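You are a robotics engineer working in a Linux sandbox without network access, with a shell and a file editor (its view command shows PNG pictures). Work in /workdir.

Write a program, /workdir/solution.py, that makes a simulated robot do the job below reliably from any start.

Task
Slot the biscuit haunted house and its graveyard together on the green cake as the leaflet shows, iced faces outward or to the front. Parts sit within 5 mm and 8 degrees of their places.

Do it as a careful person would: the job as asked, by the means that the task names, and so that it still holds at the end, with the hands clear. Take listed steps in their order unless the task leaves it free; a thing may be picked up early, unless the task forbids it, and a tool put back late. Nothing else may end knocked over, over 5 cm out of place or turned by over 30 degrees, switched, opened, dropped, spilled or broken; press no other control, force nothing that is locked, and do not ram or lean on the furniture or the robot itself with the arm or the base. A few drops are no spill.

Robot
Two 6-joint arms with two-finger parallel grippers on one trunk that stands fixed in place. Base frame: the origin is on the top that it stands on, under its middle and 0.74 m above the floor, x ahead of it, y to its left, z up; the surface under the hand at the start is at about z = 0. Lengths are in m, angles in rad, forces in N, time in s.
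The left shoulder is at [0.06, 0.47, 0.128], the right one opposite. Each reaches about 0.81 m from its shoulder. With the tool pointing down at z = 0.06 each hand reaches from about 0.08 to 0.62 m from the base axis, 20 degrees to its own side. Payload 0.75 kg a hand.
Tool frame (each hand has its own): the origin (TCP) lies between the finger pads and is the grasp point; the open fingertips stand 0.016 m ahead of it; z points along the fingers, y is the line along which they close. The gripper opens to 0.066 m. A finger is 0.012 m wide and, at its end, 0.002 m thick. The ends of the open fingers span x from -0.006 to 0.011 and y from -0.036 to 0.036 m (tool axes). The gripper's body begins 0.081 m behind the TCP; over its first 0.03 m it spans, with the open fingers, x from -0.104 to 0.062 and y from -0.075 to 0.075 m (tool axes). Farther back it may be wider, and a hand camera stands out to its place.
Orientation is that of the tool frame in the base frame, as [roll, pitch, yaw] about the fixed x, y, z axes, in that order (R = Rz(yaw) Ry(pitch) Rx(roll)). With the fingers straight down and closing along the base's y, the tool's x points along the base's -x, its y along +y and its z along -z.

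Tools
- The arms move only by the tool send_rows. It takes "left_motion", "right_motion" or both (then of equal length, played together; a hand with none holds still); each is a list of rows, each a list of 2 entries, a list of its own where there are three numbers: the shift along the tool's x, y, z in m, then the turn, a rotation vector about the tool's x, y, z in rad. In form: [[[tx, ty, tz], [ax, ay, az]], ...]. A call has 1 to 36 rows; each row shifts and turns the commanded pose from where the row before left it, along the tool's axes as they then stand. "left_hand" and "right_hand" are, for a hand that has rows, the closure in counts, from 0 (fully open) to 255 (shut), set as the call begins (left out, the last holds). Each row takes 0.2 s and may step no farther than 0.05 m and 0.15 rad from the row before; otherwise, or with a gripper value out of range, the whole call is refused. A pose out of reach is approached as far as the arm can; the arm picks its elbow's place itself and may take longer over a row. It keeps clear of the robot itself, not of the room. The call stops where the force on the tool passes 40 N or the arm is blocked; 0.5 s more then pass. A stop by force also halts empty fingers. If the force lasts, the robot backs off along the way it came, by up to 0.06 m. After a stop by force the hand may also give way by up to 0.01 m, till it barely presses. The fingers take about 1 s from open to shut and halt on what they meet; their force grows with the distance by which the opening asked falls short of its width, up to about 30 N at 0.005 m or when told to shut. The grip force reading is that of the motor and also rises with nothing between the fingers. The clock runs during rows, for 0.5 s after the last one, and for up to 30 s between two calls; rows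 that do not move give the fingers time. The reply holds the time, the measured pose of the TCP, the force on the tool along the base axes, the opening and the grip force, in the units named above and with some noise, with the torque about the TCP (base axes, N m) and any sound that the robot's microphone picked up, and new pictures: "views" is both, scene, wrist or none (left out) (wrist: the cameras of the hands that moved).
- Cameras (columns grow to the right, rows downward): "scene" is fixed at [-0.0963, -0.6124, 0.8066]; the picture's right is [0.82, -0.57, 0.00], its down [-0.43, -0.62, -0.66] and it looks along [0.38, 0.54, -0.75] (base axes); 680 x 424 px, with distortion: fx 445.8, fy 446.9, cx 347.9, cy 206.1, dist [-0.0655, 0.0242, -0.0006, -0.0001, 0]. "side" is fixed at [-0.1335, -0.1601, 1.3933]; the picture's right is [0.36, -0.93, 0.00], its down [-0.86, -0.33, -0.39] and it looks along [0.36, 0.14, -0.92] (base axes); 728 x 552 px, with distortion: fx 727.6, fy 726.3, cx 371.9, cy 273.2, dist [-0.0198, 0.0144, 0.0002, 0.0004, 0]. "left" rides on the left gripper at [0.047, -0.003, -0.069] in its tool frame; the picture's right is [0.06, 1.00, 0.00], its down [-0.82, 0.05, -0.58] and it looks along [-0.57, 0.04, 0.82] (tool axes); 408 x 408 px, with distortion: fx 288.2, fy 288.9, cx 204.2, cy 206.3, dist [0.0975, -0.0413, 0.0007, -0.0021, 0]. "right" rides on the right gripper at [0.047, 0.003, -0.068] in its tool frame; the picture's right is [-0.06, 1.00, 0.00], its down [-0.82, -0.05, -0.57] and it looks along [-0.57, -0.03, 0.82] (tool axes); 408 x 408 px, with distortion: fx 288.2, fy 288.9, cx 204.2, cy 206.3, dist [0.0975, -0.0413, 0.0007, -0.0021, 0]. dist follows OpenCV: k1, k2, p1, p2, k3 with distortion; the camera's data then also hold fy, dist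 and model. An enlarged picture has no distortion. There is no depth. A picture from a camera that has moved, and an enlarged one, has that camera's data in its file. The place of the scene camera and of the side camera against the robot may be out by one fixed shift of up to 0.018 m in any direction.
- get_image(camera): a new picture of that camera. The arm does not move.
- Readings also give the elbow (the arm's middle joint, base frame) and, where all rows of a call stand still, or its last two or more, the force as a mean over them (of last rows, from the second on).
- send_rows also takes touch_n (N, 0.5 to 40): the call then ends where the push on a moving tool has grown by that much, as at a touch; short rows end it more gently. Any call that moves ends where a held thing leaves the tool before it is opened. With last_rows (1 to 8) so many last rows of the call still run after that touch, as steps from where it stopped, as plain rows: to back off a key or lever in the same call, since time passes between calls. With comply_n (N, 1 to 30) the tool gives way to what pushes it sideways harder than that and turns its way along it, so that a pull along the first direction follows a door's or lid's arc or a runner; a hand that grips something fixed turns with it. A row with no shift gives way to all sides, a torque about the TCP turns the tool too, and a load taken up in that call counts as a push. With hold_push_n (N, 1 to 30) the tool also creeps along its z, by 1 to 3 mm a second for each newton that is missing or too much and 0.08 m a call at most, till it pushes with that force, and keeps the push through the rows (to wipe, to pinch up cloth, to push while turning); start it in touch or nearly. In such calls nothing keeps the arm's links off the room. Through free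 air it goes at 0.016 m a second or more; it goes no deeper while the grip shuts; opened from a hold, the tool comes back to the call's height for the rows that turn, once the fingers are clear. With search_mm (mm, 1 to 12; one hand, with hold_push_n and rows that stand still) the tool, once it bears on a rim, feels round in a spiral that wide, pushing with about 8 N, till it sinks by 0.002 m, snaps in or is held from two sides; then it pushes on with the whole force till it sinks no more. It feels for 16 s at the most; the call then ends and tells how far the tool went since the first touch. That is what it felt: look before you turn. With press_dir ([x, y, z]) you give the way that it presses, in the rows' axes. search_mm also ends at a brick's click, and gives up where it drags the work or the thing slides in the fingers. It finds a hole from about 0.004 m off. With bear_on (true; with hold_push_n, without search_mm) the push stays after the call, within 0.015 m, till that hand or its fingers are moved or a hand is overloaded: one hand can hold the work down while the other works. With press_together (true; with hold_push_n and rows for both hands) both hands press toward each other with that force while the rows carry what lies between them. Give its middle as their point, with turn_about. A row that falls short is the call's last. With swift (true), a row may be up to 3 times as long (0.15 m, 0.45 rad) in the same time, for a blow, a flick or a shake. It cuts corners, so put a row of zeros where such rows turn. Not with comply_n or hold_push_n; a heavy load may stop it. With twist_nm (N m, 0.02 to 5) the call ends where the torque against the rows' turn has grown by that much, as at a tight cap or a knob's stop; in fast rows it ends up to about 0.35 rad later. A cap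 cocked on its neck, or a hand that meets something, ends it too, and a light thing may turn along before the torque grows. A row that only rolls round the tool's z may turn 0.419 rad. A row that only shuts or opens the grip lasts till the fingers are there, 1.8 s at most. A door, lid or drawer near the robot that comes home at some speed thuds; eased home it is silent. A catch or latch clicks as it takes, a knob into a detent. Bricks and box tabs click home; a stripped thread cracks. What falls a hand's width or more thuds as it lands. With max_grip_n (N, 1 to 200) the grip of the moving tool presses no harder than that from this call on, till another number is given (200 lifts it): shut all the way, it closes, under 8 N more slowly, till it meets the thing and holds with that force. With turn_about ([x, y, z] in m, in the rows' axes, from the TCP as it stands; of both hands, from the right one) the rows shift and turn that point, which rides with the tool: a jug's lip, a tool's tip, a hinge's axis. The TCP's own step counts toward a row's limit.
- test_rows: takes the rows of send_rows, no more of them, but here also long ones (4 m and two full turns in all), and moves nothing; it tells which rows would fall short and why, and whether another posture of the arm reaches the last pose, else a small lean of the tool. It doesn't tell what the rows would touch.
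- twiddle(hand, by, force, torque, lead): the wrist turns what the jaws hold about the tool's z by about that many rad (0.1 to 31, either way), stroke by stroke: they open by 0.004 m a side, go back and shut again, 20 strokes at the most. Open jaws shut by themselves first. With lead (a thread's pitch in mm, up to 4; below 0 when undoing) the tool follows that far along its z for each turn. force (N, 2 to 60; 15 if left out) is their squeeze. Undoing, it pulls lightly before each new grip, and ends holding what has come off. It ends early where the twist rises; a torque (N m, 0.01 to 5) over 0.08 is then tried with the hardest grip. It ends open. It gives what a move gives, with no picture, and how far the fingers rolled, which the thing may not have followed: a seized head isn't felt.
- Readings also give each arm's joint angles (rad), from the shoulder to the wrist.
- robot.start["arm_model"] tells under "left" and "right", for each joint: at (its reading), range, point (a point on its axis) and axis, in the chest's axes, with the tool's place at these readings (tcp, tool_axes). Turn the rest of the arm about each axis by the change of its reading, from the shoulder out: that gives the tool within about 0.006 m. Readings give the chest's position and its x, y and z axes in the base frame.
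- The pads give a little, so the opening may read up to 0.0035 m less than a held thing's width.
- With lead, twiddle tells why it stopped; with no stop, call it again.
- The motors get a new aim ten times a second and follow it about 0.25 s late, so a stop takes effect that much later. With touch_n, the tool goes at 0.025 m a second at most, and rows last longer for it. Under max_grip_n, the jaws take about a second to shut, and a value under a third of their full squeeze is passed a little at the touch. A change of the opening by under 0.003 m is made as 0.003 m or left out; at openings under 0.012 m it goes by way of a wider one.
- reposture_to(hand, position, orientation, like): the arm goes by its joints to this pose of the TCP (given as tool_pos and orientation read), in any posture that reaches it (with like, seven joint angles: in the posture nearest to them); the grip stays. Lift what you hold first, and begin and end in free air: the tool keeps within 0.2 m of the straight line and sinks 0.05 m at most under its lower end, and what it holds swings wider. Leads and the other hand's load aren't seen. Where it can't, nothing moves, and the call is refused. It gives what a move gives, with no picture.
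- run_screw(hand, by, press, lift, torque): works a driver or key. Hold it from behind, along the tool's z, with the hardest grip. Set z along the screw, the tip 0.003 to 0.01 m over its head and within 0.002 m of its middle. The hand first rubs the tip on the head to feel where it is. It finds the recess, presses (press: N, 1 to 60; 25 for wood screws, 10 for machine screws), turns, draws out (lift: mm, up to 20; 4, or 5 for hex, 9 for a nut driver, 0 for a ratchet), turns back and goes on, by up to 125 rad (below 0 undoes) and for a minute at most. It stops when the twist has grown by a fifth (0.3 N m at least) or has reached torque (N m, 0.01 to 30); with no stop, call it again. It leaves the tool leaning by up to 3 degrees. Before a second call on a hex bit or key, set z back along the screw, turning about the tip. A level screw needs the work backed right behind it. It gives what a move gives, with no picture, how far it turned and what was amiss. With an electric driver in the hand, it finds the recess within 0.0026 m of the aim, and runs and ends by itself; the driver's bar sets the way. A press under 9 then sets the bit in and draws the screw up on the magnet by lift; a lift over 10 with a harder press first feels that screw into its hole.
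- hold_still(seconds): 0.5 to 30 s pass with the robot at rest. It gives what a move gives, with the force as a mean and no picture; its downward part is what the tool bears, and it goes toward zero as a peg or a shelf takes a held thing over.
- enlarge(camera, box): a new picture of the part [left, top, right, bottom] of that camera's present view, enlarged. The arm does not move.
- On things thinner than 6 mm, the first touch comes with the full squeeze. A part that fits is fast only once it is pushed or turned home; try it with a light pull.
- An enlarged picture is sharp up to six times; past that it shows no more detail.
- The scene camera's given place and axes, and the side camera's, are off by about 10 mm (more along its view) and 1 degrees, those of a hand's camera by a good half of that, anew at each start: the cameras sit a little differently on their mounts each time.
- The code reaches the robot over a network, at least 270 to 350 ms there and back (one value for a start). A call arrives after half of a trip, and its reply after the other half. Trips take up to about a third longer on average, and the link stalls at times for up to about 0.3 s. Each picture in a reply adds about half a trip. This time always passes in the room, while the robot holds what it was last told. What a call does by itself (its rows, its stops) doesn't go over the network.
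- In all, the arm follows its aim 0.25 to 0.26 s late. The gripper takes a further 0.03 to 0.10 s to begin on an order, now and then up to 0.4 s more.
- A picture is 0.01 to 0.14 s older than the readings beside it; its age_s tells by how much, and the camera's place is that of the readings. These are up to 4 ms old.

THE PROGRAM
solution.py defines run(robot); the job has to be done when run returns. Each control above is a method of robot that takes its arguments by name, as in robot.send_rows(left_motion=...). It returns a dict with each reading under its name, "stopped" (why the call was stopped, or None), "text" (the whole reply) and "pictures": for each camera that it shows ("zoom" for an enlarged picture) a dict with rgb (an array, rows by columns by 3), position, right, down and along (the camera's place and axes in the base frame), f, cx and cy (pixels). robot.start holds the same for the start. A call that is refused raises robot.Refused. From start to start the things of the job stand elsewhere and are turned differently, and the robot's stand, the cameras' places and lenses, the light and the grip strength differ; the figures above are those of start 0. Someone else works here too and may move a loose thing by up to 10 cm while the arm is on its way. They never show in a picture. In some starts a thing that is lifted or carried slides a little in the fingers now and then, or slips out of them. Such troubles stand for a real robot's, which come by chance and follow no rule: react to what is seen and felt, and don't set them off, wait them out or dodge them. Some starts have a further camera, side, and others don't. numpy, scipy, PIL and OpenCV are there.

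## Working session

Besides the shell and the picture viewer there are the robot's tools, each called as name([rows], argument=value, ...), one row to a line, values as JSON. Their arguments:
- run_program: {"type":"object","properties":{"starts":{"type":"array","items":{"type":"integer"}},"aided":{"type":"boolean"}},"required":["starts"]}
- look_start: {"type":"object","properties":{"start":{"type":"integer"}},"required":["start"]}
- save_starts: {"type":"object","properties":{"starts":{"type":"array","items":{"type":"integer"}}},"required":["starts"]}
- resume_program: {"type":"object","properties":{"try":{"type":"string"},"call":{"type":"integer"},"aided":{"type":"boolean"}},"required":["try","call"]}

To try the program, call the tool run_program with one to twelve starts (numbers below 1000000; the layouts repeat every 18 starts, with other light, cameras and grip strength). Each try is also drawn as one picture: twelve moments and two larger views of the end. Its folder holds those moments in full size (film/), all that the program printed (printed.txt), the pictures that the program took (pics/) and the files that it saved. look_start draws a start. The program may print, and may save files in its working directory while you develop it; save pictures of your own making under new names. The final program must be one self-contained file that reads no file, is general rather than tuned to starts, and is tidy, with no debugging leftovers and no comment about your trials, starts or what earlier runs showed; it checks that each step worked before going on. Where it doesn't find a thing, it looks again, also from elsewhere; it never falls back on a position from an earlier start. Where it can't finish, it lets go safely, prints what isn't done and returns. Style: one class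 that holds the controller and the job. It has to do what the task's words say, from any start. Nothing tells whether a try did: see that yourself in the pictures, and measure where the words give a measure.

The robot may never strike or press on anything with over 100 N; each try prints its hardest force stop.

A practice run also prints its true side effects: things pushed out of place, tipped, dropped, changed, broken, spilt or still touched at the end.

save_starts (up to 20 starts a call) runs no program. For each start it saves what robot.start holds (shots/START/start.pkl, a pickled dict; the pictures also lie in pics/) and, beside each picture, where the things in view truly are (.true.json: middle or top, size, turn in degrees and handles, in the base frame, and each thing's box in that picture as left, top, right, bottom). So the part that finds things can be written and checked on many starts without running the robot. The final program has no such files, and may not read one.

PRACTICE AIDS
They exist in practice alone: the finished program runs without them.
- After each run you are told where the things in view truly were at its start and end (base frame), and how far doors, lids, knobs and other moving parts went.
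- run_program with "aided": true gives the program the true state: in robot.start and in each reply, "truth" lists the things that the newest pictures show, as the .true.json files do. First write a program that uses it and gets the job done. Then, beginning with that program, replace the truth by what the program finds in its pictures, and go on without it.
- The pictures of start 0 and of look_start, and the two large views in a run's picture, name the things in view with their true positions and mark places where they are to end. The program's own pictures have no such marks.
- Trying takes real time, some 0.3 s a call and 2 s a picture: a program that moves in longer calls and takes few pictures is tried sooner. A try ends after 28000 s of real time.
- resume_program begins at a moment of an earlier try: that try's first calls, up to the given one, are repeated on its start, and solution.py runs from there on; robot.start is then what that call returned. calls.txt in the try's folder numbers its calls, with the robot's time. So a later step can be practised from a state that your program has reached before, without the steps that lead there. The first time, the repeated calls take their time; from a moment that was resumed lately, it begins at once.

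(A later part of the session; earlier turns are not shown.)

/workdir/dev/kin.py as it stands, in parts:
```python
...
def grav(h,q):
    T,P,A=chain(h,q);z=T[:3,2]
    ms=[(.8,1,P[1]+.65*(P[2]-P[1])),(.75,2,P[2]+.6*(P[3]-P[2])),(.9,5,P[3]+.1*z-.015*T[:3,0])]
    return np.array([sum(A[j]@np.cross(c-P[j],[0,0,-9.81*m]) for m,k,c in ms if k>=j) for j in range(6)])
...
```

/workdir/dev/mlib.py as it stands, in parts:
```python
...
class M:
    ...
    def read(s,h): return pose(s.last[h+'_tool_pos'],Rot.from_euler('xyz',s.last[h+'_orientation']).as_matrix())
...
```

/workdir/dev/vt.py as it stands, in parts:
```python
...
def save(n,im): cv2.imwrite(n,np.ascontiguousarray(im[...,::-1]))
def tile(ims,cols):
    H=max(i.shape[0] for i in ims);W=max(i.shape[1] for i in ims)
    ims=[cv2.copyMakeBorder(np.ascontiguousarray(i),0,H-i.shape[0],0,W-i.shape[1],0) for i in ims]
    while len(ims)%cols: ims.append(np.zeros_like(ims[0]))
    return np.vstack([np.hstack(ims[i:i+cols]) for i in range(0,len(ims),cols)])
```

```bash
mkdir -p /workdir/dev/src; cd /workdir/dev/src; cat > a_math.py <<'E'


# ---------------------------------------------------------------- rigid motions

X, Y, Z = np.eye(3)
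DOWN = np.diag([-1.0, 1.0, -1.0])


def unit(v):
    return v / (np.linalg.norm(v, axis=-1, keepdims=True) + 1e-12)


def turn(vector):
    return cv2.Rodrigues(np.asarray(vector, float))[0]


def turn_vector(R):
    s = 0.5 * np.array([R[2, 1] - R[1, 2], R[0, 2] - R[2, 0], R[1, 0] - R[0, 1]])
    sine, cosine = np.linalg.norm(s), 0.5 * (np.trace(R) - 1)
    if cosine < -0.99:
        return Rotation.from_matrix(R).as_rotvec()
    return s * np.arctan2(sine, cosine) / sine if sine > 1e-12 else s


def pose(position=(0, 0, 0), R=None):
    T = np.eye(4)
    T[:3, 3] = position
    if R is not None:
        T[:3, :3] = R
    return T


def flat_pose(x, y, z, yaw):
    return pose((x, y, z), turn(yaw * Z))


def yaw_of(T):
    return np.arctan2(T[1, 0], T[0, 0])


def invert(T):
    return pose(-T[:3, :3].T @ T[:3, 3], T[:3, :3].T)


def apply(T, points):
    return np.asarray(points, float) @ T[:3, :3].T + T[:3, 3]


def twist(x):
    """The pose that shifts by x[:3] and turns by the rotation vector x[3:]."""
    return pose(x[:3], turn(x[3:6]))


def untwist(T):
    return np.r_[T[:3, 3], turn_vector(T[:3, :3])]


def shifted(T, by):
    return pose(by) @ T


def blend(A, B, t):
    R = A[:3, :3] @ turn(t * turn_vector(A[:3, :3].T @ B[:3, :3]))
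    return pose(A[:3, 3] + t * (B[:3, 3] - A[:3, 3]), R)


def apart(A, B, point=(0, 0, 0)):
    """Distance (at a point that rides with them) and angle between two poses."""
    return (np.linalg.norm(apply(A, point) - apply(B, point)),
            np.linalg.norm(turn_vector(A[:3, :3].T @ B[:3, :3])))


# ---------------------------------------------------------------- the arm

UPPER_ARM = np.array([0.05955, 0.0, 0.3])
FOREARM, HAND = 0.3, 0.1998
JOINT_LOW = np.array([-3.05, -1.81, 0.04, -3.05, -1.83, -3.05])
JOINT_HIGH = np.array([3.05, 1.22, 3.10, 3.05, 2.199, 3.05])


def about_y(a):
    c, s = math.cos(a), math.sin(a)
    return np.array([[c, 0, s], [0, 1, 0], [-s, 0, c]])


def about_z(a):
    c, s = math.cos(a), math.sin(a)
    return np.array([[c, -s, 0], [s, c, 0], [0, 0, 1]])


def chain(q):
    """Tool pose, a point on each joint's axis and the axes, seen from the shoulder."""
    R = about_z(q[0])
    level = R[:, 1]
    elbow = R @ about_y(q[1]) @ UPPER_ARM
    R = R @ about_y(q[1] + q[2])
    forearm = R[:, 2]
    wrist = elbow + FOREARM * forearm
    R = R @ about_z(q[3]) @ about_y(q[4])
    axes = np.array([Z, level, level, forearm, R[:, 1], R[:, 2]])
    points = np.array([np.zeros(3), np.zeros(3), elbow, wrist, wrist, wrist])
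    return pose(wrist + HAND * R[:, 2], R @ about_z(q[5])), points, axes


def joints_for(T):
    """Joint angles (elbow up) for a tool pose seen from the shoulder; stretched if too far."""
    w = T[:3, 3] - HAND * T[:3, 2]
    upper, kink = np.linalg.norm(UPPER_ARM), math.atan2(UPPER_ARM[0], UPPER_ARM[2])
    c = min(1.0, (w @ w - upper ** 2 - FOREARM ** 2) / (2 * upper * FOREARM))
    bend = math.acos(max(c, -1.0))
    waist = math.atan2(w[1], w[0])
    lean = (math.atan2(math.hypot(w[0], w[1]), w[2])
            - math.atan2(FOREARM * math.sin(bend), upper + FOREARM * c))
    R = (about_z(waist) @ about_y(lean + bend)).T @ T[:3, :3]
    return np.array([waist, lean - kink, bend + kink, math.atan2(R[1, 2], R[0, 2]),
                     math.acos(max(-1.0, min(1.0, R[2, 2]))), math.atan2(R[2, 1], -R[2, 0])])


def weight_torques(q):
    """Rough torque of the arm's own weight on each joint, N m."""
    T, points, axes = chain(q)
    masses = ((0.8, 2, 0.65 * points[2]), (0.75, 3, 0.4 * points[2] + 0.6 * points[3]),
              (0.9, 6, points[3] + 0.1 * T[:3, 2] - 0.015 * T[:3, 0]))
    torque = np.zeros(6)
    for mass, carried_by, centre in masses:
        lever = centre - points[:carried_by]
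        a = axes[:carried_by]
        torque[:carried_by] += 9.81 * mass * (a[:, 1] * lever[:, 0] - a[:, 0] * lever[:, 1])
    return torque


def give(q):
    """How far a joint's aim lies from its angle at rest (sag), and by how much more when it
    just moves (friction), rad."""
    load = weight_torques(q)
    sag = 1e-3 * np.array([0.0, -2.0, -0.7, -7.0, -12.0, -20.0]) * load
    friction = 1e-3 * (np.array([3.0, 4.5, 4.5, 3.0, 4.0, 3.0]) + np.array([0, 1.7, 0, 0, 0, 0]) * abs(load))
    return sag, friction
E
cat > /tmp/t.py <<'E'
import numpy as np,cv2,math,sys
from scipy.spatial.transform import Rotation
sys.path.insert(0,'/workdir/dev')
exec(open('/workdir/dev/src/a_math.py').read())
import mlib,kin,timeit
q=np.array([.3,.4,1.2,.3,1.5,-.7]);print(joints_for(chain(q)[0]),weight_torques(q),kin.grav('left',q),timeit.timeit(lambda:joints_for(chain(q)[0]),number=1000))
E
cd ..; python3 /tmp/t.py; ls -la --time-style=full-iso ../runs/005_start0/solution.py ../runs/005_start0/film.png ../runs/005_start5/solution.py ../runs/005_start5/film.png ../runs/005_start*/pics/001* ../runs/005_start*/log.pkl| cut -c30-
```

```text
[ 0.3  0.4  1.2  0.3  1.5 -0.7] [ 0.    7.77  4.11 -0.34  0.13  0.03] [ 0.    7.77  4.11 -0.34  0.13  0.03] 0.03439980499979356
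0801 1970-01-01 00:00:00.000000000 +0000 ../runs/005_start0/film.png
1574 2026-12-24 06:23:16.581354943 +0000 ../runs/005_start0/log.pkl
5486 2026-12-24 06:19:18.719238290 +0000 ../runs/005_start0/solution.py
8632 1970-01-01 00:00:00.000000000 +0000 ../runs/005_start5/film.png
2217 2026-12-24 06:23:12.201354758 +0000 ../runs/005_start5/log.pkl
5486 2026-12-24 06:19:20.868713677 +0000 ../runs/005_start5/solution.py
ls: cannot access '../runs/005_start*/pics/001*': No such file or directory
```

```bash
cd /workdir; ls; ls dev dev/src runs; cat dev/src/a_math.py
```

```text
dev
pics
runs
shots
solution.py
start0
dev:
ba.py
cakefit.py
cakeviews.pkl
cakex.npy
calib.py
cv2.pkl
ef.py
fric.py
kin.py
kin2.py
mlib.py
src
vt.py

dev/src:
a_math.py

runs:
002_start1
003_start13
004_start13
005_start0
005_start5
006_start0
007_start0
008_start0


# ---------------------------------------------------------------- rigid motions

X, Y, Z = np.eye(3)
DOWN = np.diag([-1.0, 1.0, -1.0])


def unit(v):
    return v / (np.linalg.norm(v, axis=-1, keepdims=True) + 1e-12)


def turn(vector):
    return cv2.Rodrigues(np.asarray(vector, float))[0]


def turn_vector(R):
    s = 0.5 * np.array([R[2, 1] - R[1, 2], R[0, 2] - R[2, 0], R[1, 0] - R[0, 1]])
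    sine, cosine = np.linalg.norm(s), 0.5 * (np.trace(R) - 1)
    if cosine < -0.99:
        return Rotation.from_matrix(R).as_rotvec()
    return s * np.arctan2(sine, cosine) / sine if sine > 1e-12 else s


def pose(position=(0, 0, 0), R=None):
    T = np.eye(4)
    T[:3, 3] = position
    if R is not None:
        T[:3, :3] = R
    return T


def flat_pose(x, y, z, yaw):
    return pose((x, y, z), turn(yaw * Z))


def yaw_of(T):
    return np.arctan2(T[1, 0], T[0, 0])


def invert(T):
    return pose(-T[:3, :3].T @ T[:3, 3], T[:3, :3].T)


def apply(T, points):
    return np.asarray(points, float) @ T[:3, :3].T + T[:3, 3]


def twist(x):
    """The pose that shifts by x[:3] and turns by the rotation vector x[3:]."""
    return pose(x[:3], turn(x[3:6]))


def untwist(T):
    return np.r_[T[:3, 3], turn_vector(T[:3, :3])]


def shifted(T, by):
    return pose(by) @ T


def blend(A, B, t):
    R = A[:3, :3] @ turn(t * turn_vector(A[:3, :3].T @ B[:3, :3]))
    return pose(A[:3, 3] + t * (B[:3, 3] - A[:3, 3]), R)


def apart(A, B, point=(0, 0, 0)):
    """Distance (at a point that rides with them) and angle between two poses."""
    return (np.linalg.norm(apply(A, point) - apply(B, point)),
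            np.linalg.norm(turn_vector(A[:3, :3].T @ B[:3, :3])))


# ---------------------------------------------------------------- the arm

UPPER_ARM = np.array([0.05955, 0.0, 0.3])
FOREARM, HAND = 0.3, 0.1998
JOINT_LOW = np.array([-3.05, -1.81, 0.04, -3.05, -1.83, -3.05])
JOINT_HIGH = np.array([3.05, 1.22, 3.10, 3.05, 2.199, 3.05])


def about_y(a):
    c, s = math.cos(a), math.sin(a)
    return np.array([[c, 0, s], [0, 1, 0], [-s, 0, c]])


def about_z(a):
    c, s = math.cos(a), math.sin(a)
    return np.array([[c, -s, 0], [s, c, 0], [0, 0, 1]])


def chain(q):
    """Tool pose, a point on each joint's axis and the axes, seen from the shoulder."""
    R = about_z(q[0])
    level = R[:, 1]
    elbow = R @ about_y(q[1]) @ UPPER_ARM
    R = R @ about_y(q[1] + q[2])
    forearm = R[:, 2]
    wrist = elbow + FOREARM * forearm
    R = R @ about_z(q[3]) @ about_y(q[4])
    axes = np.array([Z, level, level, forearm, R[:, 1], R[:, 2]])
    points = np.array([np.zeros(3), np.zeros(3), elbow, wrist, wrist, wrist])
    return pose(wrist + HAND * R[:, 2], R @ about_z(q[5])), points, axes


def joints_for(T):
    """Joint angles (elbow up) for a tool pose seen from the shoulder; stretched if too far."""
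    w = T[:3, 3] - HAND * T[:3, 2]
    upper, kink = np.linalg.norm(UPPER_ARM), math.atan2(UPPER_ARM[0], UPPER_ARM[2])
    c = min(1.0, (w @ w - upper ** 2 - FOREARM ** 2) / (2 * upper * FOREARM))
    bend = math.acos(max(c, -1.0))
    waist = math.atan2(w[1], w[0])
    lean = (math.atan2(math.hypot(w[0], w[1]), w[2])
            - math.atan2(FOREARM * math.sin(bend), upper + FOREARM * c))
    R = (about_z(waist) @ about_y(lean + bend)).T @ T[:3, :3]
    return np.array([waist, lean - kink, bend + kink, math.atan2(R[1, 2], R[0, 2]),
                     math.acos(max(-1.0, min(1.0, R[2, 2]))), math.atan2(R[2, 1], -R[2, 0])])


def weight_torques(q):
    """Rough torque of the arm's own weight on each joint, N m."""
    T, points, axes = chain(q)
    masses = ((0.8, 2, 0.65 * points[2]), (0.75, 3, 0.4 * points[2] + 0.6 * points[3]),
              (0.9, 6, points[3] + 0.1 * T[:3, 2] - 0.015 * T[:3, 0]))
    torque = np.zeros(6)
    for mass, carried_by, centre in masses:
        lever = centre - points[:carried_by]
        a = axes[:carried_by]
        torque[:carried_by] += 9.81 * mass * (a[:, 1] * lever[:, 0] - a[:, 0] * lever[:, 1])
    return torque


def give(q):
    """How far a joint's aim lies from its angle at rest (sag), and by how much more when it
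    just moves (friction), rad."""
    load = weight_torques(q)
    sag = 1e-3 * np.array([0.0, -2.0, -0.7, -7.0, -12.0, -20.0]) * load
    friction = 1e-3 * (np.array([3.0, 4.5, 4.5, 3.0, 4.0, 3.0]) + np.array([0, 1.7, 0, 0, 0, 0]) * abs(load))
    return sag, friction
```

```bash
cd /workdir; cat dev/mlib.py; cat dev/vt.py; cat dev/ef.py
```

```text
import numpy as np, cv2, pickle, time
from scipy.spatial.transform import Rotation as Rot
def pose(p,R):
    T=np.eye(4);T[:3,:3]=R;T[:3,3]=p;return T
def rv(v): return Rot.from_rotvec(v).as_matrix()
def lg(R): return Rot.from_matrix(R).as_rotvec()
def inv(T): return pose(-T[:3,:3].T@T[:3,3],T[:3,:3].T)
DOWN=np.diag([-1.,1,-1])
def tool(p,yaw=0,pitch=0,roll=0):
    return pose(p,rv([0,0,np.radians(yaw)])@DOWN@rv([0,np.radians(pitch),0])@rv([np.radians(roll),0,0]))
class M:
    def __init__(s,robot):
        s.r=robot;s.last=dict(robot.start);s.log=[];s.cmd={}
        for h in('left','right'):
            s.cmd[h]=pose(s.read(h)[:3,3]+[0,0,.004],DOWN)
    def read(s,h): return pose(s.last[h+'_tool_pos'],Rot.from_euler('xyz',s.last[h+'_orientation']).as_matrix())
    def keep(s,r,tag=''):
        s.last.update(r); s.log.append(dict(r,tag=tag,cmd={h:s.cmd[h].copy() for h in s.cmd},state={k:v for k,v in s.last.items() if k!='pictures'}))
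        if r.get('stopped'): print('STOP',tag,r['stopped'])
        return r
    def rows(s,h,T,step=.03,turn=.12):
        A=s.cmd[h];w=lg(A[:3,:3].T@T[:3,:3]);d=T[:3,3]-A[:3,3]
        n=max(1,int(np.ceil(max(np.linalg.norm(d)/step,np.linalg.norm(w)/turn))))
        out=[];R=A[:3,:3]
        for i in range(n):
            out.append([(R.T@d/n).tolist(),(w/n).tolist()]);R=R@rv(w/n)
        s.cmd[h]=T.copy();return out
    def go(s,h,T,tag='',still=2,step=.03,**k):
        rows=s.rows(h,T,step)+[[[0,0,0],[0,0,0]]]*still
        while rows:
            a,rows=rows[:36],rows[36:]
            r=s.keep(s.r.send_rows(**{h+'_motion':a},**k),tag)
        return r
    def err(s,h):
        A=s.read(h);C=s.cmd[h]
        return np.round((A[:3,3]-C[:3,3])*1e3,1),np.round(np.degrees(lg(A[:3,:3]@C[:3,:3].T)),2)
    def pic(s,c,tag=''): return s.keep(s.r.get_image(camera=c),tag)
    def zoom(s,c,b,tag=''): return s.keep(s.r.enlarge(camera=c,box=[int(x) for x in b]),tag+'@'+c)
    def save(s): pickle.dump((dict(s.r.start),s.log),open('log.pkl','wb'))
LIM=np.array([[-3.05,3.05],[-1.815,1.2217],[.035,3.1066],[-3.05,3.05],[-1.8326,2.199],[-3.05,3.05]])
BASE={'left':np.array([.06,.47,.128]),'right':np.array([.06,-.47,.128])}
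def Rz(a): c,s=np.cos(a),np.sin(a);return np.array([[c,-s,0],[s,c,0],[0,0,1.]])
def Ry(a): c,s=np.cos(a),np.sin(a);return np.array([[c,0,s],[0,1.,0],[-s,0,c]])
def chain(h,q):
    p=BASE[h];R=Rz(q[0]);P=[p,p];A=[np.array([0,0,1.]),R[:,1]]
    R=R@Ry(q[1]);p=p+R@[.05955,0,.3];P.append(p);A.append(R[:,1])
    R=R@Ry(q[2]);p=p+R@[0,0,.3];P+=[p,p,p];A.append(R[:,2])
    R=R@Rz(q[3]);A.append(R[:,1]);R=R@Ry(q[4]);A.append(R[:,2]);R=R@Rz(q[5])
    return pose(p+R[:,2]*.1998,R),np.array(P),np.array(A)
def fk(h,q): return chain(h,q)[0]
def jac(h,q):
    T,P,A=chain(h,q);return np.vstack([np.cross(A,T[:3,3]-P).T,A.T])
def ik(h,T,near=None,margin=0):
    w=T[:3,3]-.1998*T[:3,2]-BASE[h];a=np.arctan2(w[1],w[0]);r=np.hypot(w[0],w[1]);D=np.linalg.norm(w)
    L=np.hypot(.05955,.3);b=np.arctan2(.05955,.3);c=(D*D-L*L-.09)/(2*L*.3)
    if abs(c)>1: return None
    e=np.arccos(c);s=np.arctan2(r,w[2])-np.arctan2(.3*np.sin(e),L+.3*c)
    R=(Rz(a)@Ry(s+e)).T@T[:3,:3]
    q=np.array([a,s-b,e+b,np.arctan2(R[1,2],R[0,2]),np.arccos(np.clip(R[2,2],-1,1)),np.arctan2(R[2,1],-R[2,0])])
    if np.any(q<LIM[:,0]+margin) or np.any(q>LIM[:,1]-margin): return None
    return q
def jgo(s,h,q,tag='',still=2,step=.03,**k):
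    q0=ik(h,s.cmd[h]);n=1
    while True:
        Ts=[fk(h,q0+(q-q0)*i/n) for i in range(n+1)]
        if all(np.linalg.norm(a[:3,3]-b[:3,3])<step and np.linalg.norm(lg(a[:3,:3].T@b[:3,:3]))<.12 for a,b in zip(Ts,Ts[1:])): break
        n+=1
    rows=sum([s.rows(h,T,step) for T in Ts[1:]],[])+[[[0,0,0],[0,0,0]]]*still
    while rows:
        a,rows=rows[:36],rows[36:]
        r=s.keep(s.r.send_rows(**{h+'_motion':a},**k),tag)
        if 'reach' in r['text'] or 'clear' in r['text']: print('SHORT',r['text'][-500:])
    return r
M.jgo=jgo
import numpy as np, cv2, json, pickle
from mlib import pose,rv,lg,inv
def loadpic(base):
    d=json.load(open(base+'.json')); d={k:(np.array(v) if isinstance(v,list) else v) for k,v in d.items()}
    d['rgb']=cv2.imread(base+'.png')[...,::-1].copy(); return d
def campose(p):
    R=np.stack([p['right'],p['down'],p['along']],1);U,_,V=np.linalg.svd(R);return pose(p['position'],U@V)
def proj(p,T,X):
    c=(X-T[:3,3])@T[:3,:3];x=c[...,0]/c[...,2];y=c[...,1]/c[...,2]
    if 'dist' in p:
        k1,k2,p1,p2,_=p['dist'];r=x*x+y*y;g=1+k1*r+k2*r*r
        x,y=x*g+2*p1*x*y+p2*(r+2*x*x),y*g+p1*(r+2*y*y)+2*p2*x*y
    return np.stack([p['f']*x+p['cx'],p.get('fy',p['f'])*y+p['cy']],-1)
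def rectify(p,T,O,U,V,ur,vr,res=.00025,grid=.01):
    """image whose columns run along U and rows along -V"""
    u=np.arange(ur[0],ur[1],res);v=np.arange(vr[1],vr[0],-res)
    X=np.array(O)+u[None,:,None]*np.array(U)+v[:,None,None]*np.array(V)
    m=proj(p,T,X).astype(np.float32)
    im=cv2.remap(p['rgb'],m[...,0],m[...,1],cv2.INTER_CUBIC)
    if grid:
        ov=im.copy()
        for g in np.arange(np.ceil(ur[0]/grid),ur[1]/grid):
            x=int(round((g*grid-ur[0])/res));cv2.line(ov,(x,0),(x,len(v)),(0,255,255) if g%5 else (255,255,0),1)
        for g in np.arange(np.ceil(vr[0]/grid),vr[1]/grid):
            y=int(round((vr[1]-g*grid)/res));cv2.line(ov,(0,y),(len(u),y),(0,255,255) if g%5 else (255,255,0),1)
        im=cv2.addWeighted(im,.75,ov,.25,0)
        for g in np.arange(np.ceil(ur[0]/grid),ur[1]/grid):
            cv2.putText(im,str(int(round(g*grid*1e3))),(int((g*grid-ur[0])/res)-8,10),0,.33,(255,255,255),1)
        for g in np.arange(np.ceil(vr[0]/grid),vr[1]/grid):
            cv2.putText(im,str(int(round(g*grid*1e3))),(0,int((vr[1]-g*grid)/res)+4),0,.33,(255,255,255),1)
    return im
def save(n,im): cv2.imwrite(n,np.ascontiguousarray(im[...,::-1]))
def tile(ims,cols):
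    H=max(i.shape[0] for i in ims);W=max(i.shape[1] for i in ims)
    ims=[cv2.copyMakeBorder(np.ascontiguousarray(i),0,H-i.shape[0],0,W-i.shape[1],0) for i in ims]
    while len(ims)%cols: ims.append(np.zeros_like(ims[0]))
    return np.vstack([np.hstack(ims[i:i+cols]) for i in range(0,len(ims),cols)])
"""offline edge fitting for model building"""
import numpy as np, cv2
from vt import *
from scipy.optimize import least_squares
def poly_samples(V,step,closed=True,margin=.15):
    P=[];D=[]
    n=len(V)
    for i in range(n if closed else n-1):
        a,b=V[i],V[(i+1)%n];k=step[i] if hasattr(step,'__len__') else step
        t=(np.arange(k)+.5)/k;t=margin+(1-2*margin)*t if margin else t
        P.append(a+t[:,None]*(b-a));D.append(np.tile((b-a)/np.linalg.norm(b-a),(k,1)))
    return np.vstack(P),np.vstack(D)
def profiles(p,T,P,D,R,ds=.5,img=None):
    uv=proj(p,T,P);t=proj(p,T,P+1e-4*D)-uv;t/=np.linalg.norm(t,axis=1)[:,None]+1e-12;n=np.stack([-t[:,1],t[:,0]],1)
    s=np.arange(-R-1,R+1.01,ds);img=p['rgb'].astype(np.float32) if img is None else img
    pr=0
    for k in(-1,0,1):
        m=(uv[:,None]+s[None,:,None]*n[:,None]+k*t[:,None]).astype(np.float32)
        pr=pr+cv2.remap(img,m[...,0],m[...,1],cv2.INTER_CUBIC,borderMode=cv2.BORDER_REPLICATE)/3
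    H,W=img.shape[:2]
    ok=(uv[:,0]>3)&(uv[:,0]<W-4)&(uv[:,1]>3)&(uv[:,1]<H-4)&(((P-T[:3,3])@T[:3,2])>0)
    return uv,n,s,pr,ok
def peak(g,s,sig=None):
    w=g*(np.exp(-.5*(s/sig)**2) if sig else 1)
    loc=np.zeros_like(g,bool);loc[:,1:-1]=(g[:,1:-1]>=g[:,:-2])&(g[:,1:-1]>=g[:,2:])
    i=np.clip(np.argmax(np.where(loc,w,-1),1),1,len(s)-2);r=np.arange(len(g))
    a,b,c=g[r,i-1],g[r,i],g[r,i+1]
    return s[i]+(s[1]-s[0])*np.clip(.5*(a-c)/(a-2*b+c-1e-9),-1,1),b*loc[r,i]
def find(p,T,P,D,R,sig=None):
    uv,n,s,pr,ok=profiles(p,T,P,D,R)
    g=np.linalg.norm(pr[:,2:]-pr[:,:-2],axis=2)
    o,m=peak(g,s[1:-1],sig)
    return uv+o[:,None]*n,n,m*ok
def upd(T,x): return T@pose(x[:3],rv(x[3:]))
def draw(p,T,P,k=2,col=(255,0,255),im=None):
    if im is None: im=cv2.resize(p['rgb'],None,fx=k,fy=k,interpolation=cv2.INTER_CUBIC)
    for u in proj(p,T,P):
        if np.abs(u).max()<3000: cv2.circle(im,(int(((u[0]+.5)*k-.5)*16),int(((u[1]+.5)*k-.5)*16)),10,col,-1,cv2.LINE_AA,4)
    return im
```

```bash
cd /workdir; cat dev/cakefit.py; cat dev/calib.py; cat dev/ba.py
```

```text
from ef import *
import sys
np.set_printoptions(precision=2,suppress=True,linewidth=160)
# X,Y,len,axis(0: along Y)
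S=np.array([[50,0,61.4,0],[-50,0,61.4,0],[0,48,51.4,1],[0,-48,51.4,1],[11.5,-144.3,37.4,0],[-70,-106,25.4,0],[-70,-166,25.4,0],[-122,-139,25.4,0],[-91.5,55,25.4,0],[-133.5,63,45.4,0],[-133.5,-63,45.4,0]],float)
ST=np.array([[-67.5,-2.5],[-89.5,3.5],[-111.5,-2.5],[-133.5,3.5]])
x0=np.r_[S[:,:3].ravel(),ST.ravel(),-93.7,-49.3,4.3, 8.4,1.5,7.5,1.0, 70.5,-149.5,110,-198.5]
def model(x):
    s=x[:33].reshape(11,3);st=x[33:41].reshape(4,2);hx,hy,hr,w,c,sr,sh,xa,xb,ya,yb=x[41:]
    P=[];D=[]
    for (X,Y,L),ax in zip(s,S[:,3]):
        a,b=(L/2,w/2) if ax else (w/2,L/2)
        V=np.array([[X-a,Y-b,-c],[X+a,Y-b,-c],[X+a,Y+b,-c],[X-a,Y+b,-c]])
        p,d=poly_samples(V,[10,3,10,3] if ax else [3,10,3,10]);P.append(p);D.append(d)
    t=np.arange(16)*np.pi/8;C=np.stack([np.cos(t),np.sin(t),0*t],1);Ct=np.stack([-np.sin(t),np.cos(t),0*t],1)
    for X,Y in st: P.append([X,Y,sh]+sr*C);D.append(Ct)
    P.append([hx,hy,-c]+hr*C);D.append(Ct)
    p,d=poly_samples(np.array([[xb,yb,0],[xa,yb,0],[xa,ya,0],[xb,ya,0]]),20,margin=.07);P.append(p);D.append(d)
    return np.vstack(P)*1e-3,np.vstack(D)
def usable(T,P,D):
    ok=np.ones(len(P),bool);out=np.cross(D,[0,0,1]);v=T[:3,3]-P
    ok[-80:]=(np.sum(out*v,1)<0)[-80:]
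    steep=np.abs(np.sum(out*v,1))<v[:,2]*.9
    ok[:-80]=steep[:-80]
    return ok
def green(p):
    r=p['rgb'].astype(np.float32);return r[...,1]-.5*(r[...,0]+r[...,2])
def coarse(p,T,P,D):
    g=cv2.GaussianBlur(np.clip(green(p),0,40),(0,0),1.5);gx=cv2.Sobel(g,5,1,0);gy=cv2.Sobel(g,5,0,1);G=cv2.GaussianBlur(np.hypot(gx,gy),(0,0),1.5)
    best=(-1,)
    c=np.array([-.04,-.044,0]);Q=P[::3]
    for yaw in np.radians(np.arange(-8,8.1,2)):
      for dz in(-.02,-.01,0,.01,.02):
        A=pose(c+[0,0,dz],rv([0,0,yaw]))@pose(-c,np.eye(3))
        sh=np.stack(np.meshgrid(np.arange(-.04,.041,.002),np.arange(-.04,.041,.002),[0]),-1).reshape(-1,3)
        m=proj(p,T,(Q@A[:3,:3].T+A[:3,3])[None]+sh[:,None]).astype(np.float32)
        sc=cv2.remap(G,m[...,0],m[...,1],1).sum(1);i=sc.argmax()
        if sc[i]>best[0]: best=(sc[i],pose(sh[i],np.eye(3))@A)
    return inv(best[1])@T
def fitcam(p,T,P,D):
    for R in(8,6,4,3,2,2):
        m,n,g=find(p,T,P,D,R);ok=(g>12)&usable(T,P,D)
        f=lambda x:np.sum((proj(p,upd(T,x),P[ok])-m[ok])*n[ok],1)
        r=least_squares(f,np.zeros(6),loss='cauchy',f_scale=R/5,x_scale=.001);T=upd(T,r.x)
    return T,np.median(np.abs(r.fun)),ok.sum()
if __name__=='__main__':
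    st,log=pickle.load(open('../runs/004_start13/log.pkl','rb'))
    C=pose([.387,.1957,.022],np.eye(3));P,D=model(x0);V=[]
    for r in log:
        for c,p in (r.get('pictures') or {}).items():
            if c=='zoom' or r['text']=='taken': continue
            T0=inv(C)@campose(p);T=coarse(p,T0,P,D);T,e,n=fitcam(p,T,P,D)
            E=T@inv(T0);print(c,n,round(e,2),(T[:3,3]-T0[:3,3])*1e3,np.degrees(lg(E[:3,:3])));V.append((c,p,T,r['state']))
    pickle.dump(V,open('cakeviews.pkl','wb'))
    save('/tmp/a.png',tile([draw(p,T,P,1) for c,p,T,_ in V[:12]],4))
from cakefit import *
from mlib import *
import time
def coarse2(p,T,P,D):
    g=cv2.GaussianBlur(np.clip(green(p),0,40),(0,0),1.5);gx=cv2.Sobel(g,5,1,0);gy=cv2.Sobel(g,5,0,1);G=cv2.GaussianBlur(np.hypot(gx,gy),(0,0),2)
    best=(-1,);c=np.array([-.04,-.044,0]);Q=P[::5]
    sh=np.stack(np.meshgrid(np.arange(-.06,.061,.003),np.arange(-.06,.061,.003),[0]),-1).reshape(-1,3)
    for yaw in np.radians(np.arange(-16,16.1,2)):
      for dz in(-.02,0,.02):
        A=pose(c+[0,0,dz],rv([0,0,yaw]))@pose(-c,np.eye(3))
        m=proj(p,T,(Q@A[:3,:3].T+A[:3,3])[None]+sh[:,None]).astype(np.float32)
        sc=cv2.remap(G,m[...,0],m[...,1],1).sum(1);i=sc.argmax()
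        if sc[i]>best[0]: best=(sc[i],pose(sh[i],np.eye(3))@A)
    return inv(best[1])@T
out={}
for s in(0,5):
    st,log=pickle.load(open(f'../runs/005_start{s}/log.pkl','rb'))
    C=pose([.387,.04,.022],np.eye(3));P,D=model(x0);V=[];last=None
    for r in log:
        for c,p in (r.get('pictures') or {}).items():
            T0=inv(C)@campose(p)
            T=coarse2(p,T0,P,D) if r['tag']=='view' else last@T0
            T,e,n=fitcam(p,T,P,D);T,e,n=fitcam(p,T,P,D);last=T@inv(T0)
            V.append((c,p,T,r['state'],r['tag'],e,n,r['cmd'][c]))
    print(s,[(round(v[5],2),int(v[6])) for v in V if v[4]=='view'])
    out[s]=V
pickle.dump(out,open('cakeviews.pkl','wb'))
from cakefit import *
out=pickle.load(open('cakeviews.pkl','rb'))
V=[list(v) for s in out for v in out[s] if v[4]=='view' and v[6]>280]
x=np.r_[x0,0,0,0]
def cam(p,x): return dict(p,f=p['f']*(1+x[-3]/100),fy=p['fy']*(1+x[-3]/100),cx=p['cx']+x[-2],cy=p['cy']+x[-1])
for it in range(5):
    P,D=model(x[:-3]);N=len(x);H=np.zeros((N,N));b=np.zeros(N);dP=[(model(x[:-3]+.01*np.eye(N-3)[k])[0]-P)/.01 for k in range(N-3)];E=[];keep=[]
    for v in V:
        p=cam(v[1],x);T=v[2];m,n,g=find(p,T,P,D,2);ok=(g>12)&usable(T,P,D)
        f=lambda p,T,P:np.sum((proj(p,T,P[ok])-m[ok])*n[ok],1)
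        r=f(p,T,P);w=1/(1+(r/.4)**2)
        Jc=np.stack([(f(p,upd(T,1e-5*e),P)-r)/1e-5 for e in np.eye(6)],1)
        Jm=np.stack([(f(p,T,P+.01*d)-r)/.01 for d in dP]+[(f(cam(v[1],x+.01*e),T,P)-r)/.01 for e in np.eye(N)[-3:]],1)
        A=np.linalg.inv(Jc.T@(w[:,None]*Jc));B=Jc.T@(w[:,None]*Jm);g=Jc.T@(w*r)
        H+=Jm.T@(w[:,None]*Jm)-B.T@A@B;b+=Jm.T@(w*r)-B.T@A@g;keep.append((A,B,g));E.append(np.median(abs(r)))
    pr=np.ones(N)*.5;pr[[0,1,3,4,7,10]]=1e6
    if len(sys.argv)>1: pr[-3:]=1e8
    dx=-np.linalg.solve(H+np.diag(pr),b+pr*(x-np.r_[x0,0,0,0]));x+=dx
    for v,(A,B,g) in zip(V,keep): v[2]=upd(v[2],-A@(g+B@dx))
    print(np.mean(E))
print(x[:33].reshape(11,3));print(x[33:41]);print('hx,hy,hr,w,c,sr,sh,xa,xb,ya,yb, f%,cx,cy',x[41:]);np.save('cakex.npy',x)
```

View /workdir/start0/pics/000_scene.png

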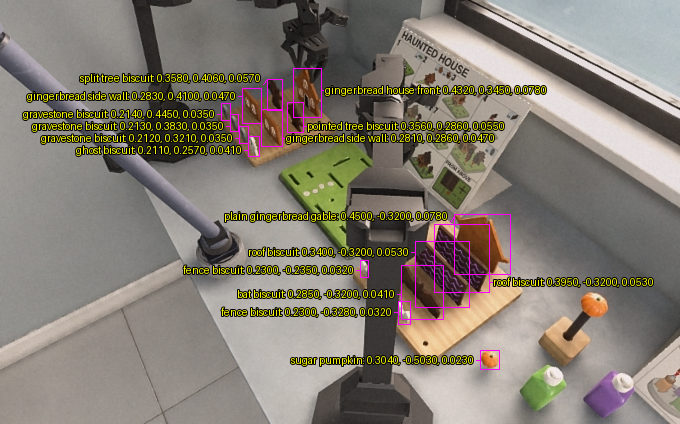

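```bash
cd /workdir; ls runs/003_start13 runs/003_start13/pics | head -80; ls shots/0 shots/0/pics; cat shots/0/pics/000_scene.true.json | head -c 2500; ls pics
```

```text
runs/003_start13:
calls.txt
film
film.png
pics
printed.txt
solution.py
z0.png
z1.png
z2.png
z3.png
z4.png
z5.png
z6.png
z7.png
z8.png

runs/003_start13/pics:
000_left.json
000_left.png
000_right.json
000_right.png
000_scene.json
000_scene.png
000_side.json
000_side.png
001_zoom.json
001_zoom.png
002_zoom.json
002_zoom.png
003_zoom.json
003_zoom.png
004_zoom.json
004_zoom.png
005_zoom.json
005_zoom.png
006_zoom.json
006_zoom.png
007_zoom.json
007_zoom.png
008_zoom.json
008_zoom.png
009_zoom.json
009_zoom.png
shots/0:
pics
start.pkl

shots/0/pics:
000_left.json
000_left.png
000_left.true.json
000_right.json
000_right.png
000_right.true.json
000_scene.json
000_scene.png
000_scene.true.json
000_side.json
000_side.png
000_side.true.json
{"time_s": 0.0, "things": [{"name": "gingerbread house front", "centre": [0.432, 0.345, 0.078], "size": [0.153, 0.007, 0.145], "yaw": -91.0, "tilt": 0, "foot_top_z": [0.006, 0.151], "box": [293, 68, 321, 117]}, {"name": "gingerbread side wall", "centre": [0.283, 0.41, 0.047], "size": [0.091, 0.007, 0.082], "yaw": -91.0, "tilt": 0, "foot_top_z": [0.006, 0.088], "box": [242, 88, 261, 123]}, {"name": "gingerbread side wall", "centre": [0.281, 0.286, 0.047], "size": [0.091, 0.007, 0.082], "yaw": -91.0, "tilt": 0, "foot_top_z": [0.006, 0.088], "box": [261, 109, 282, 146]}, {"name": "split tree biscuit", "centre": [0.358, 0.406, 0.057], "size": [0.084, 0.007, 0.102], "yaw": -91.0, "tilt": 0, "foot_top_z": [0.006, 0.108], "box": [267, 79, 282, 110]}, {"name": "pointed tree biscuit", "centre": [0.356, 0.286, 0.055], "size": [0.084, 0.007, 0.098], "yaw": -91.0, "tilt": 0, "foot_top_z":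 [0.006, 0.104], "box": [287, 102, 303, 132]}, {"name": "ghost biscuit", "centre": [0.211, 0.257, 0.041], "size": [0.044, 0.007, 0.07], "yaw": -91.0, "tilt": 0, "foot_top_z": [0.006, 0.076], "box": [248, 136, 259, 156]}, {"name": "gravestone biscuit", "centre": [0.214, 0.445, 0.035], "size": [0.032, 0.007, 0.058], "yaw": -91.0, "tilt": 0, "foot_top_z": [0.006, 0.064], "box": [221, 103, 230, 120]}, {"name": "gravestone biscuit", "centre": [0.213, 0.383, 0.035], "size": [0.032, 0.007, 0.058], "yaw": -91.0, "tilt": 0, "foot_top_z": [0.006, 0.064], "box": [230, 114, 238, 131]}, {"name": "gravestone biscuit", "centre": [0.212, 0.321, 0.035], "size": [0.032, 0.007, 0.058], "yaw": -91.0, "tilt": 0, "foot_top_z": [0.006, 0.064], "box": [239, 126, 248, 143]}, {"name": "plain gingerbread gable", "centre": [0.45, -0.32, 0.078], "size": [0.153, 0.007, 0.145], "yaw": -90.0, "tilt": 0, "foot_top_z": [0.006, 0.151], "box": [454, 214, 510, 274]}, {"name": "bat biscuit", "centre": [0.285, -0.32, 0.041], "size": [0.132, 0.007, 0.07], "yaw": -90.0, "tilt": 0, "foot_top_z": [0.006, 0.076], "box": [401, 265, 443, 319]}, {"name": "roof biscuit", "centre": [0.34, -0.32, 0.053], "size": [0.136, 0.007, 0.093], "yaw": -90.0, "tilt": 0, "foot_top_z": [0.006, 0.099], "box": [415, 241, 469, 307]}, {"name": "roof biscuit", "centre": [0.395, -0.32, 0.053], "size": [0.136, 0.007, 0.093], "yaw": -90.0, "tilt": 0, "foot_top_z": [0.006, 0.099], "box": [434, 224, 489, 292]}, {"name": "sugar pumpkin", "centre": [0.304, -0.503, 0.023], "size": [0.032, 0.032, 0.045], "yaw": -19.0, "tilt": 0, "foot_top_z": [0.0, 0.045], "bo
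```

```bash
cd /workdir/dev; python -c "
from vt import *
ims=[cv2.imread(f'../runs/003_start13/z{i}.png')[...,::-1] for i in range(9)]
print([i.shape for i in ims])
save('/tmp/a.png',tile(ims[:4],2));save('/tmp/b.png',tile(ims[4:],2))
"; cat ../runs/003_start13/solution.py
```

```text
[(549, 728, 3), (549, 728, 3), (549, 728, 3), (549, 728, 3), (549, 728, 3), (549, 728, 3), (549, 728, 3), (549, 728, 3), (549, 728, 3)]
import numpy as np, cv2, pickle
def run(robot):
    print(robot.start.get('truth'))
    print([a for a in dir(robot) if not a.startswith('_')])
    x0,y0=268,88
    boxes=[[265,88,385,178],[370,105,490,195],[262,150,382,240],[360,175,480,265],[262,115,382,205],[365,140,485,230],
      [230,225,420,380],[90,170,240,340],[390,260,560,430]]
    for i,b in enumerate(boxes):
        r=robot.enlarge(camera='side',box=b)
        z=r['pictures']['zoom']
        print(i,{k:(v if k!='rgb' else v.shape) for k,v in z.items()}, r['text'][:300])
        cv2.imwrite(f'z{i}.png',z['rgb'][...,::-1])
```

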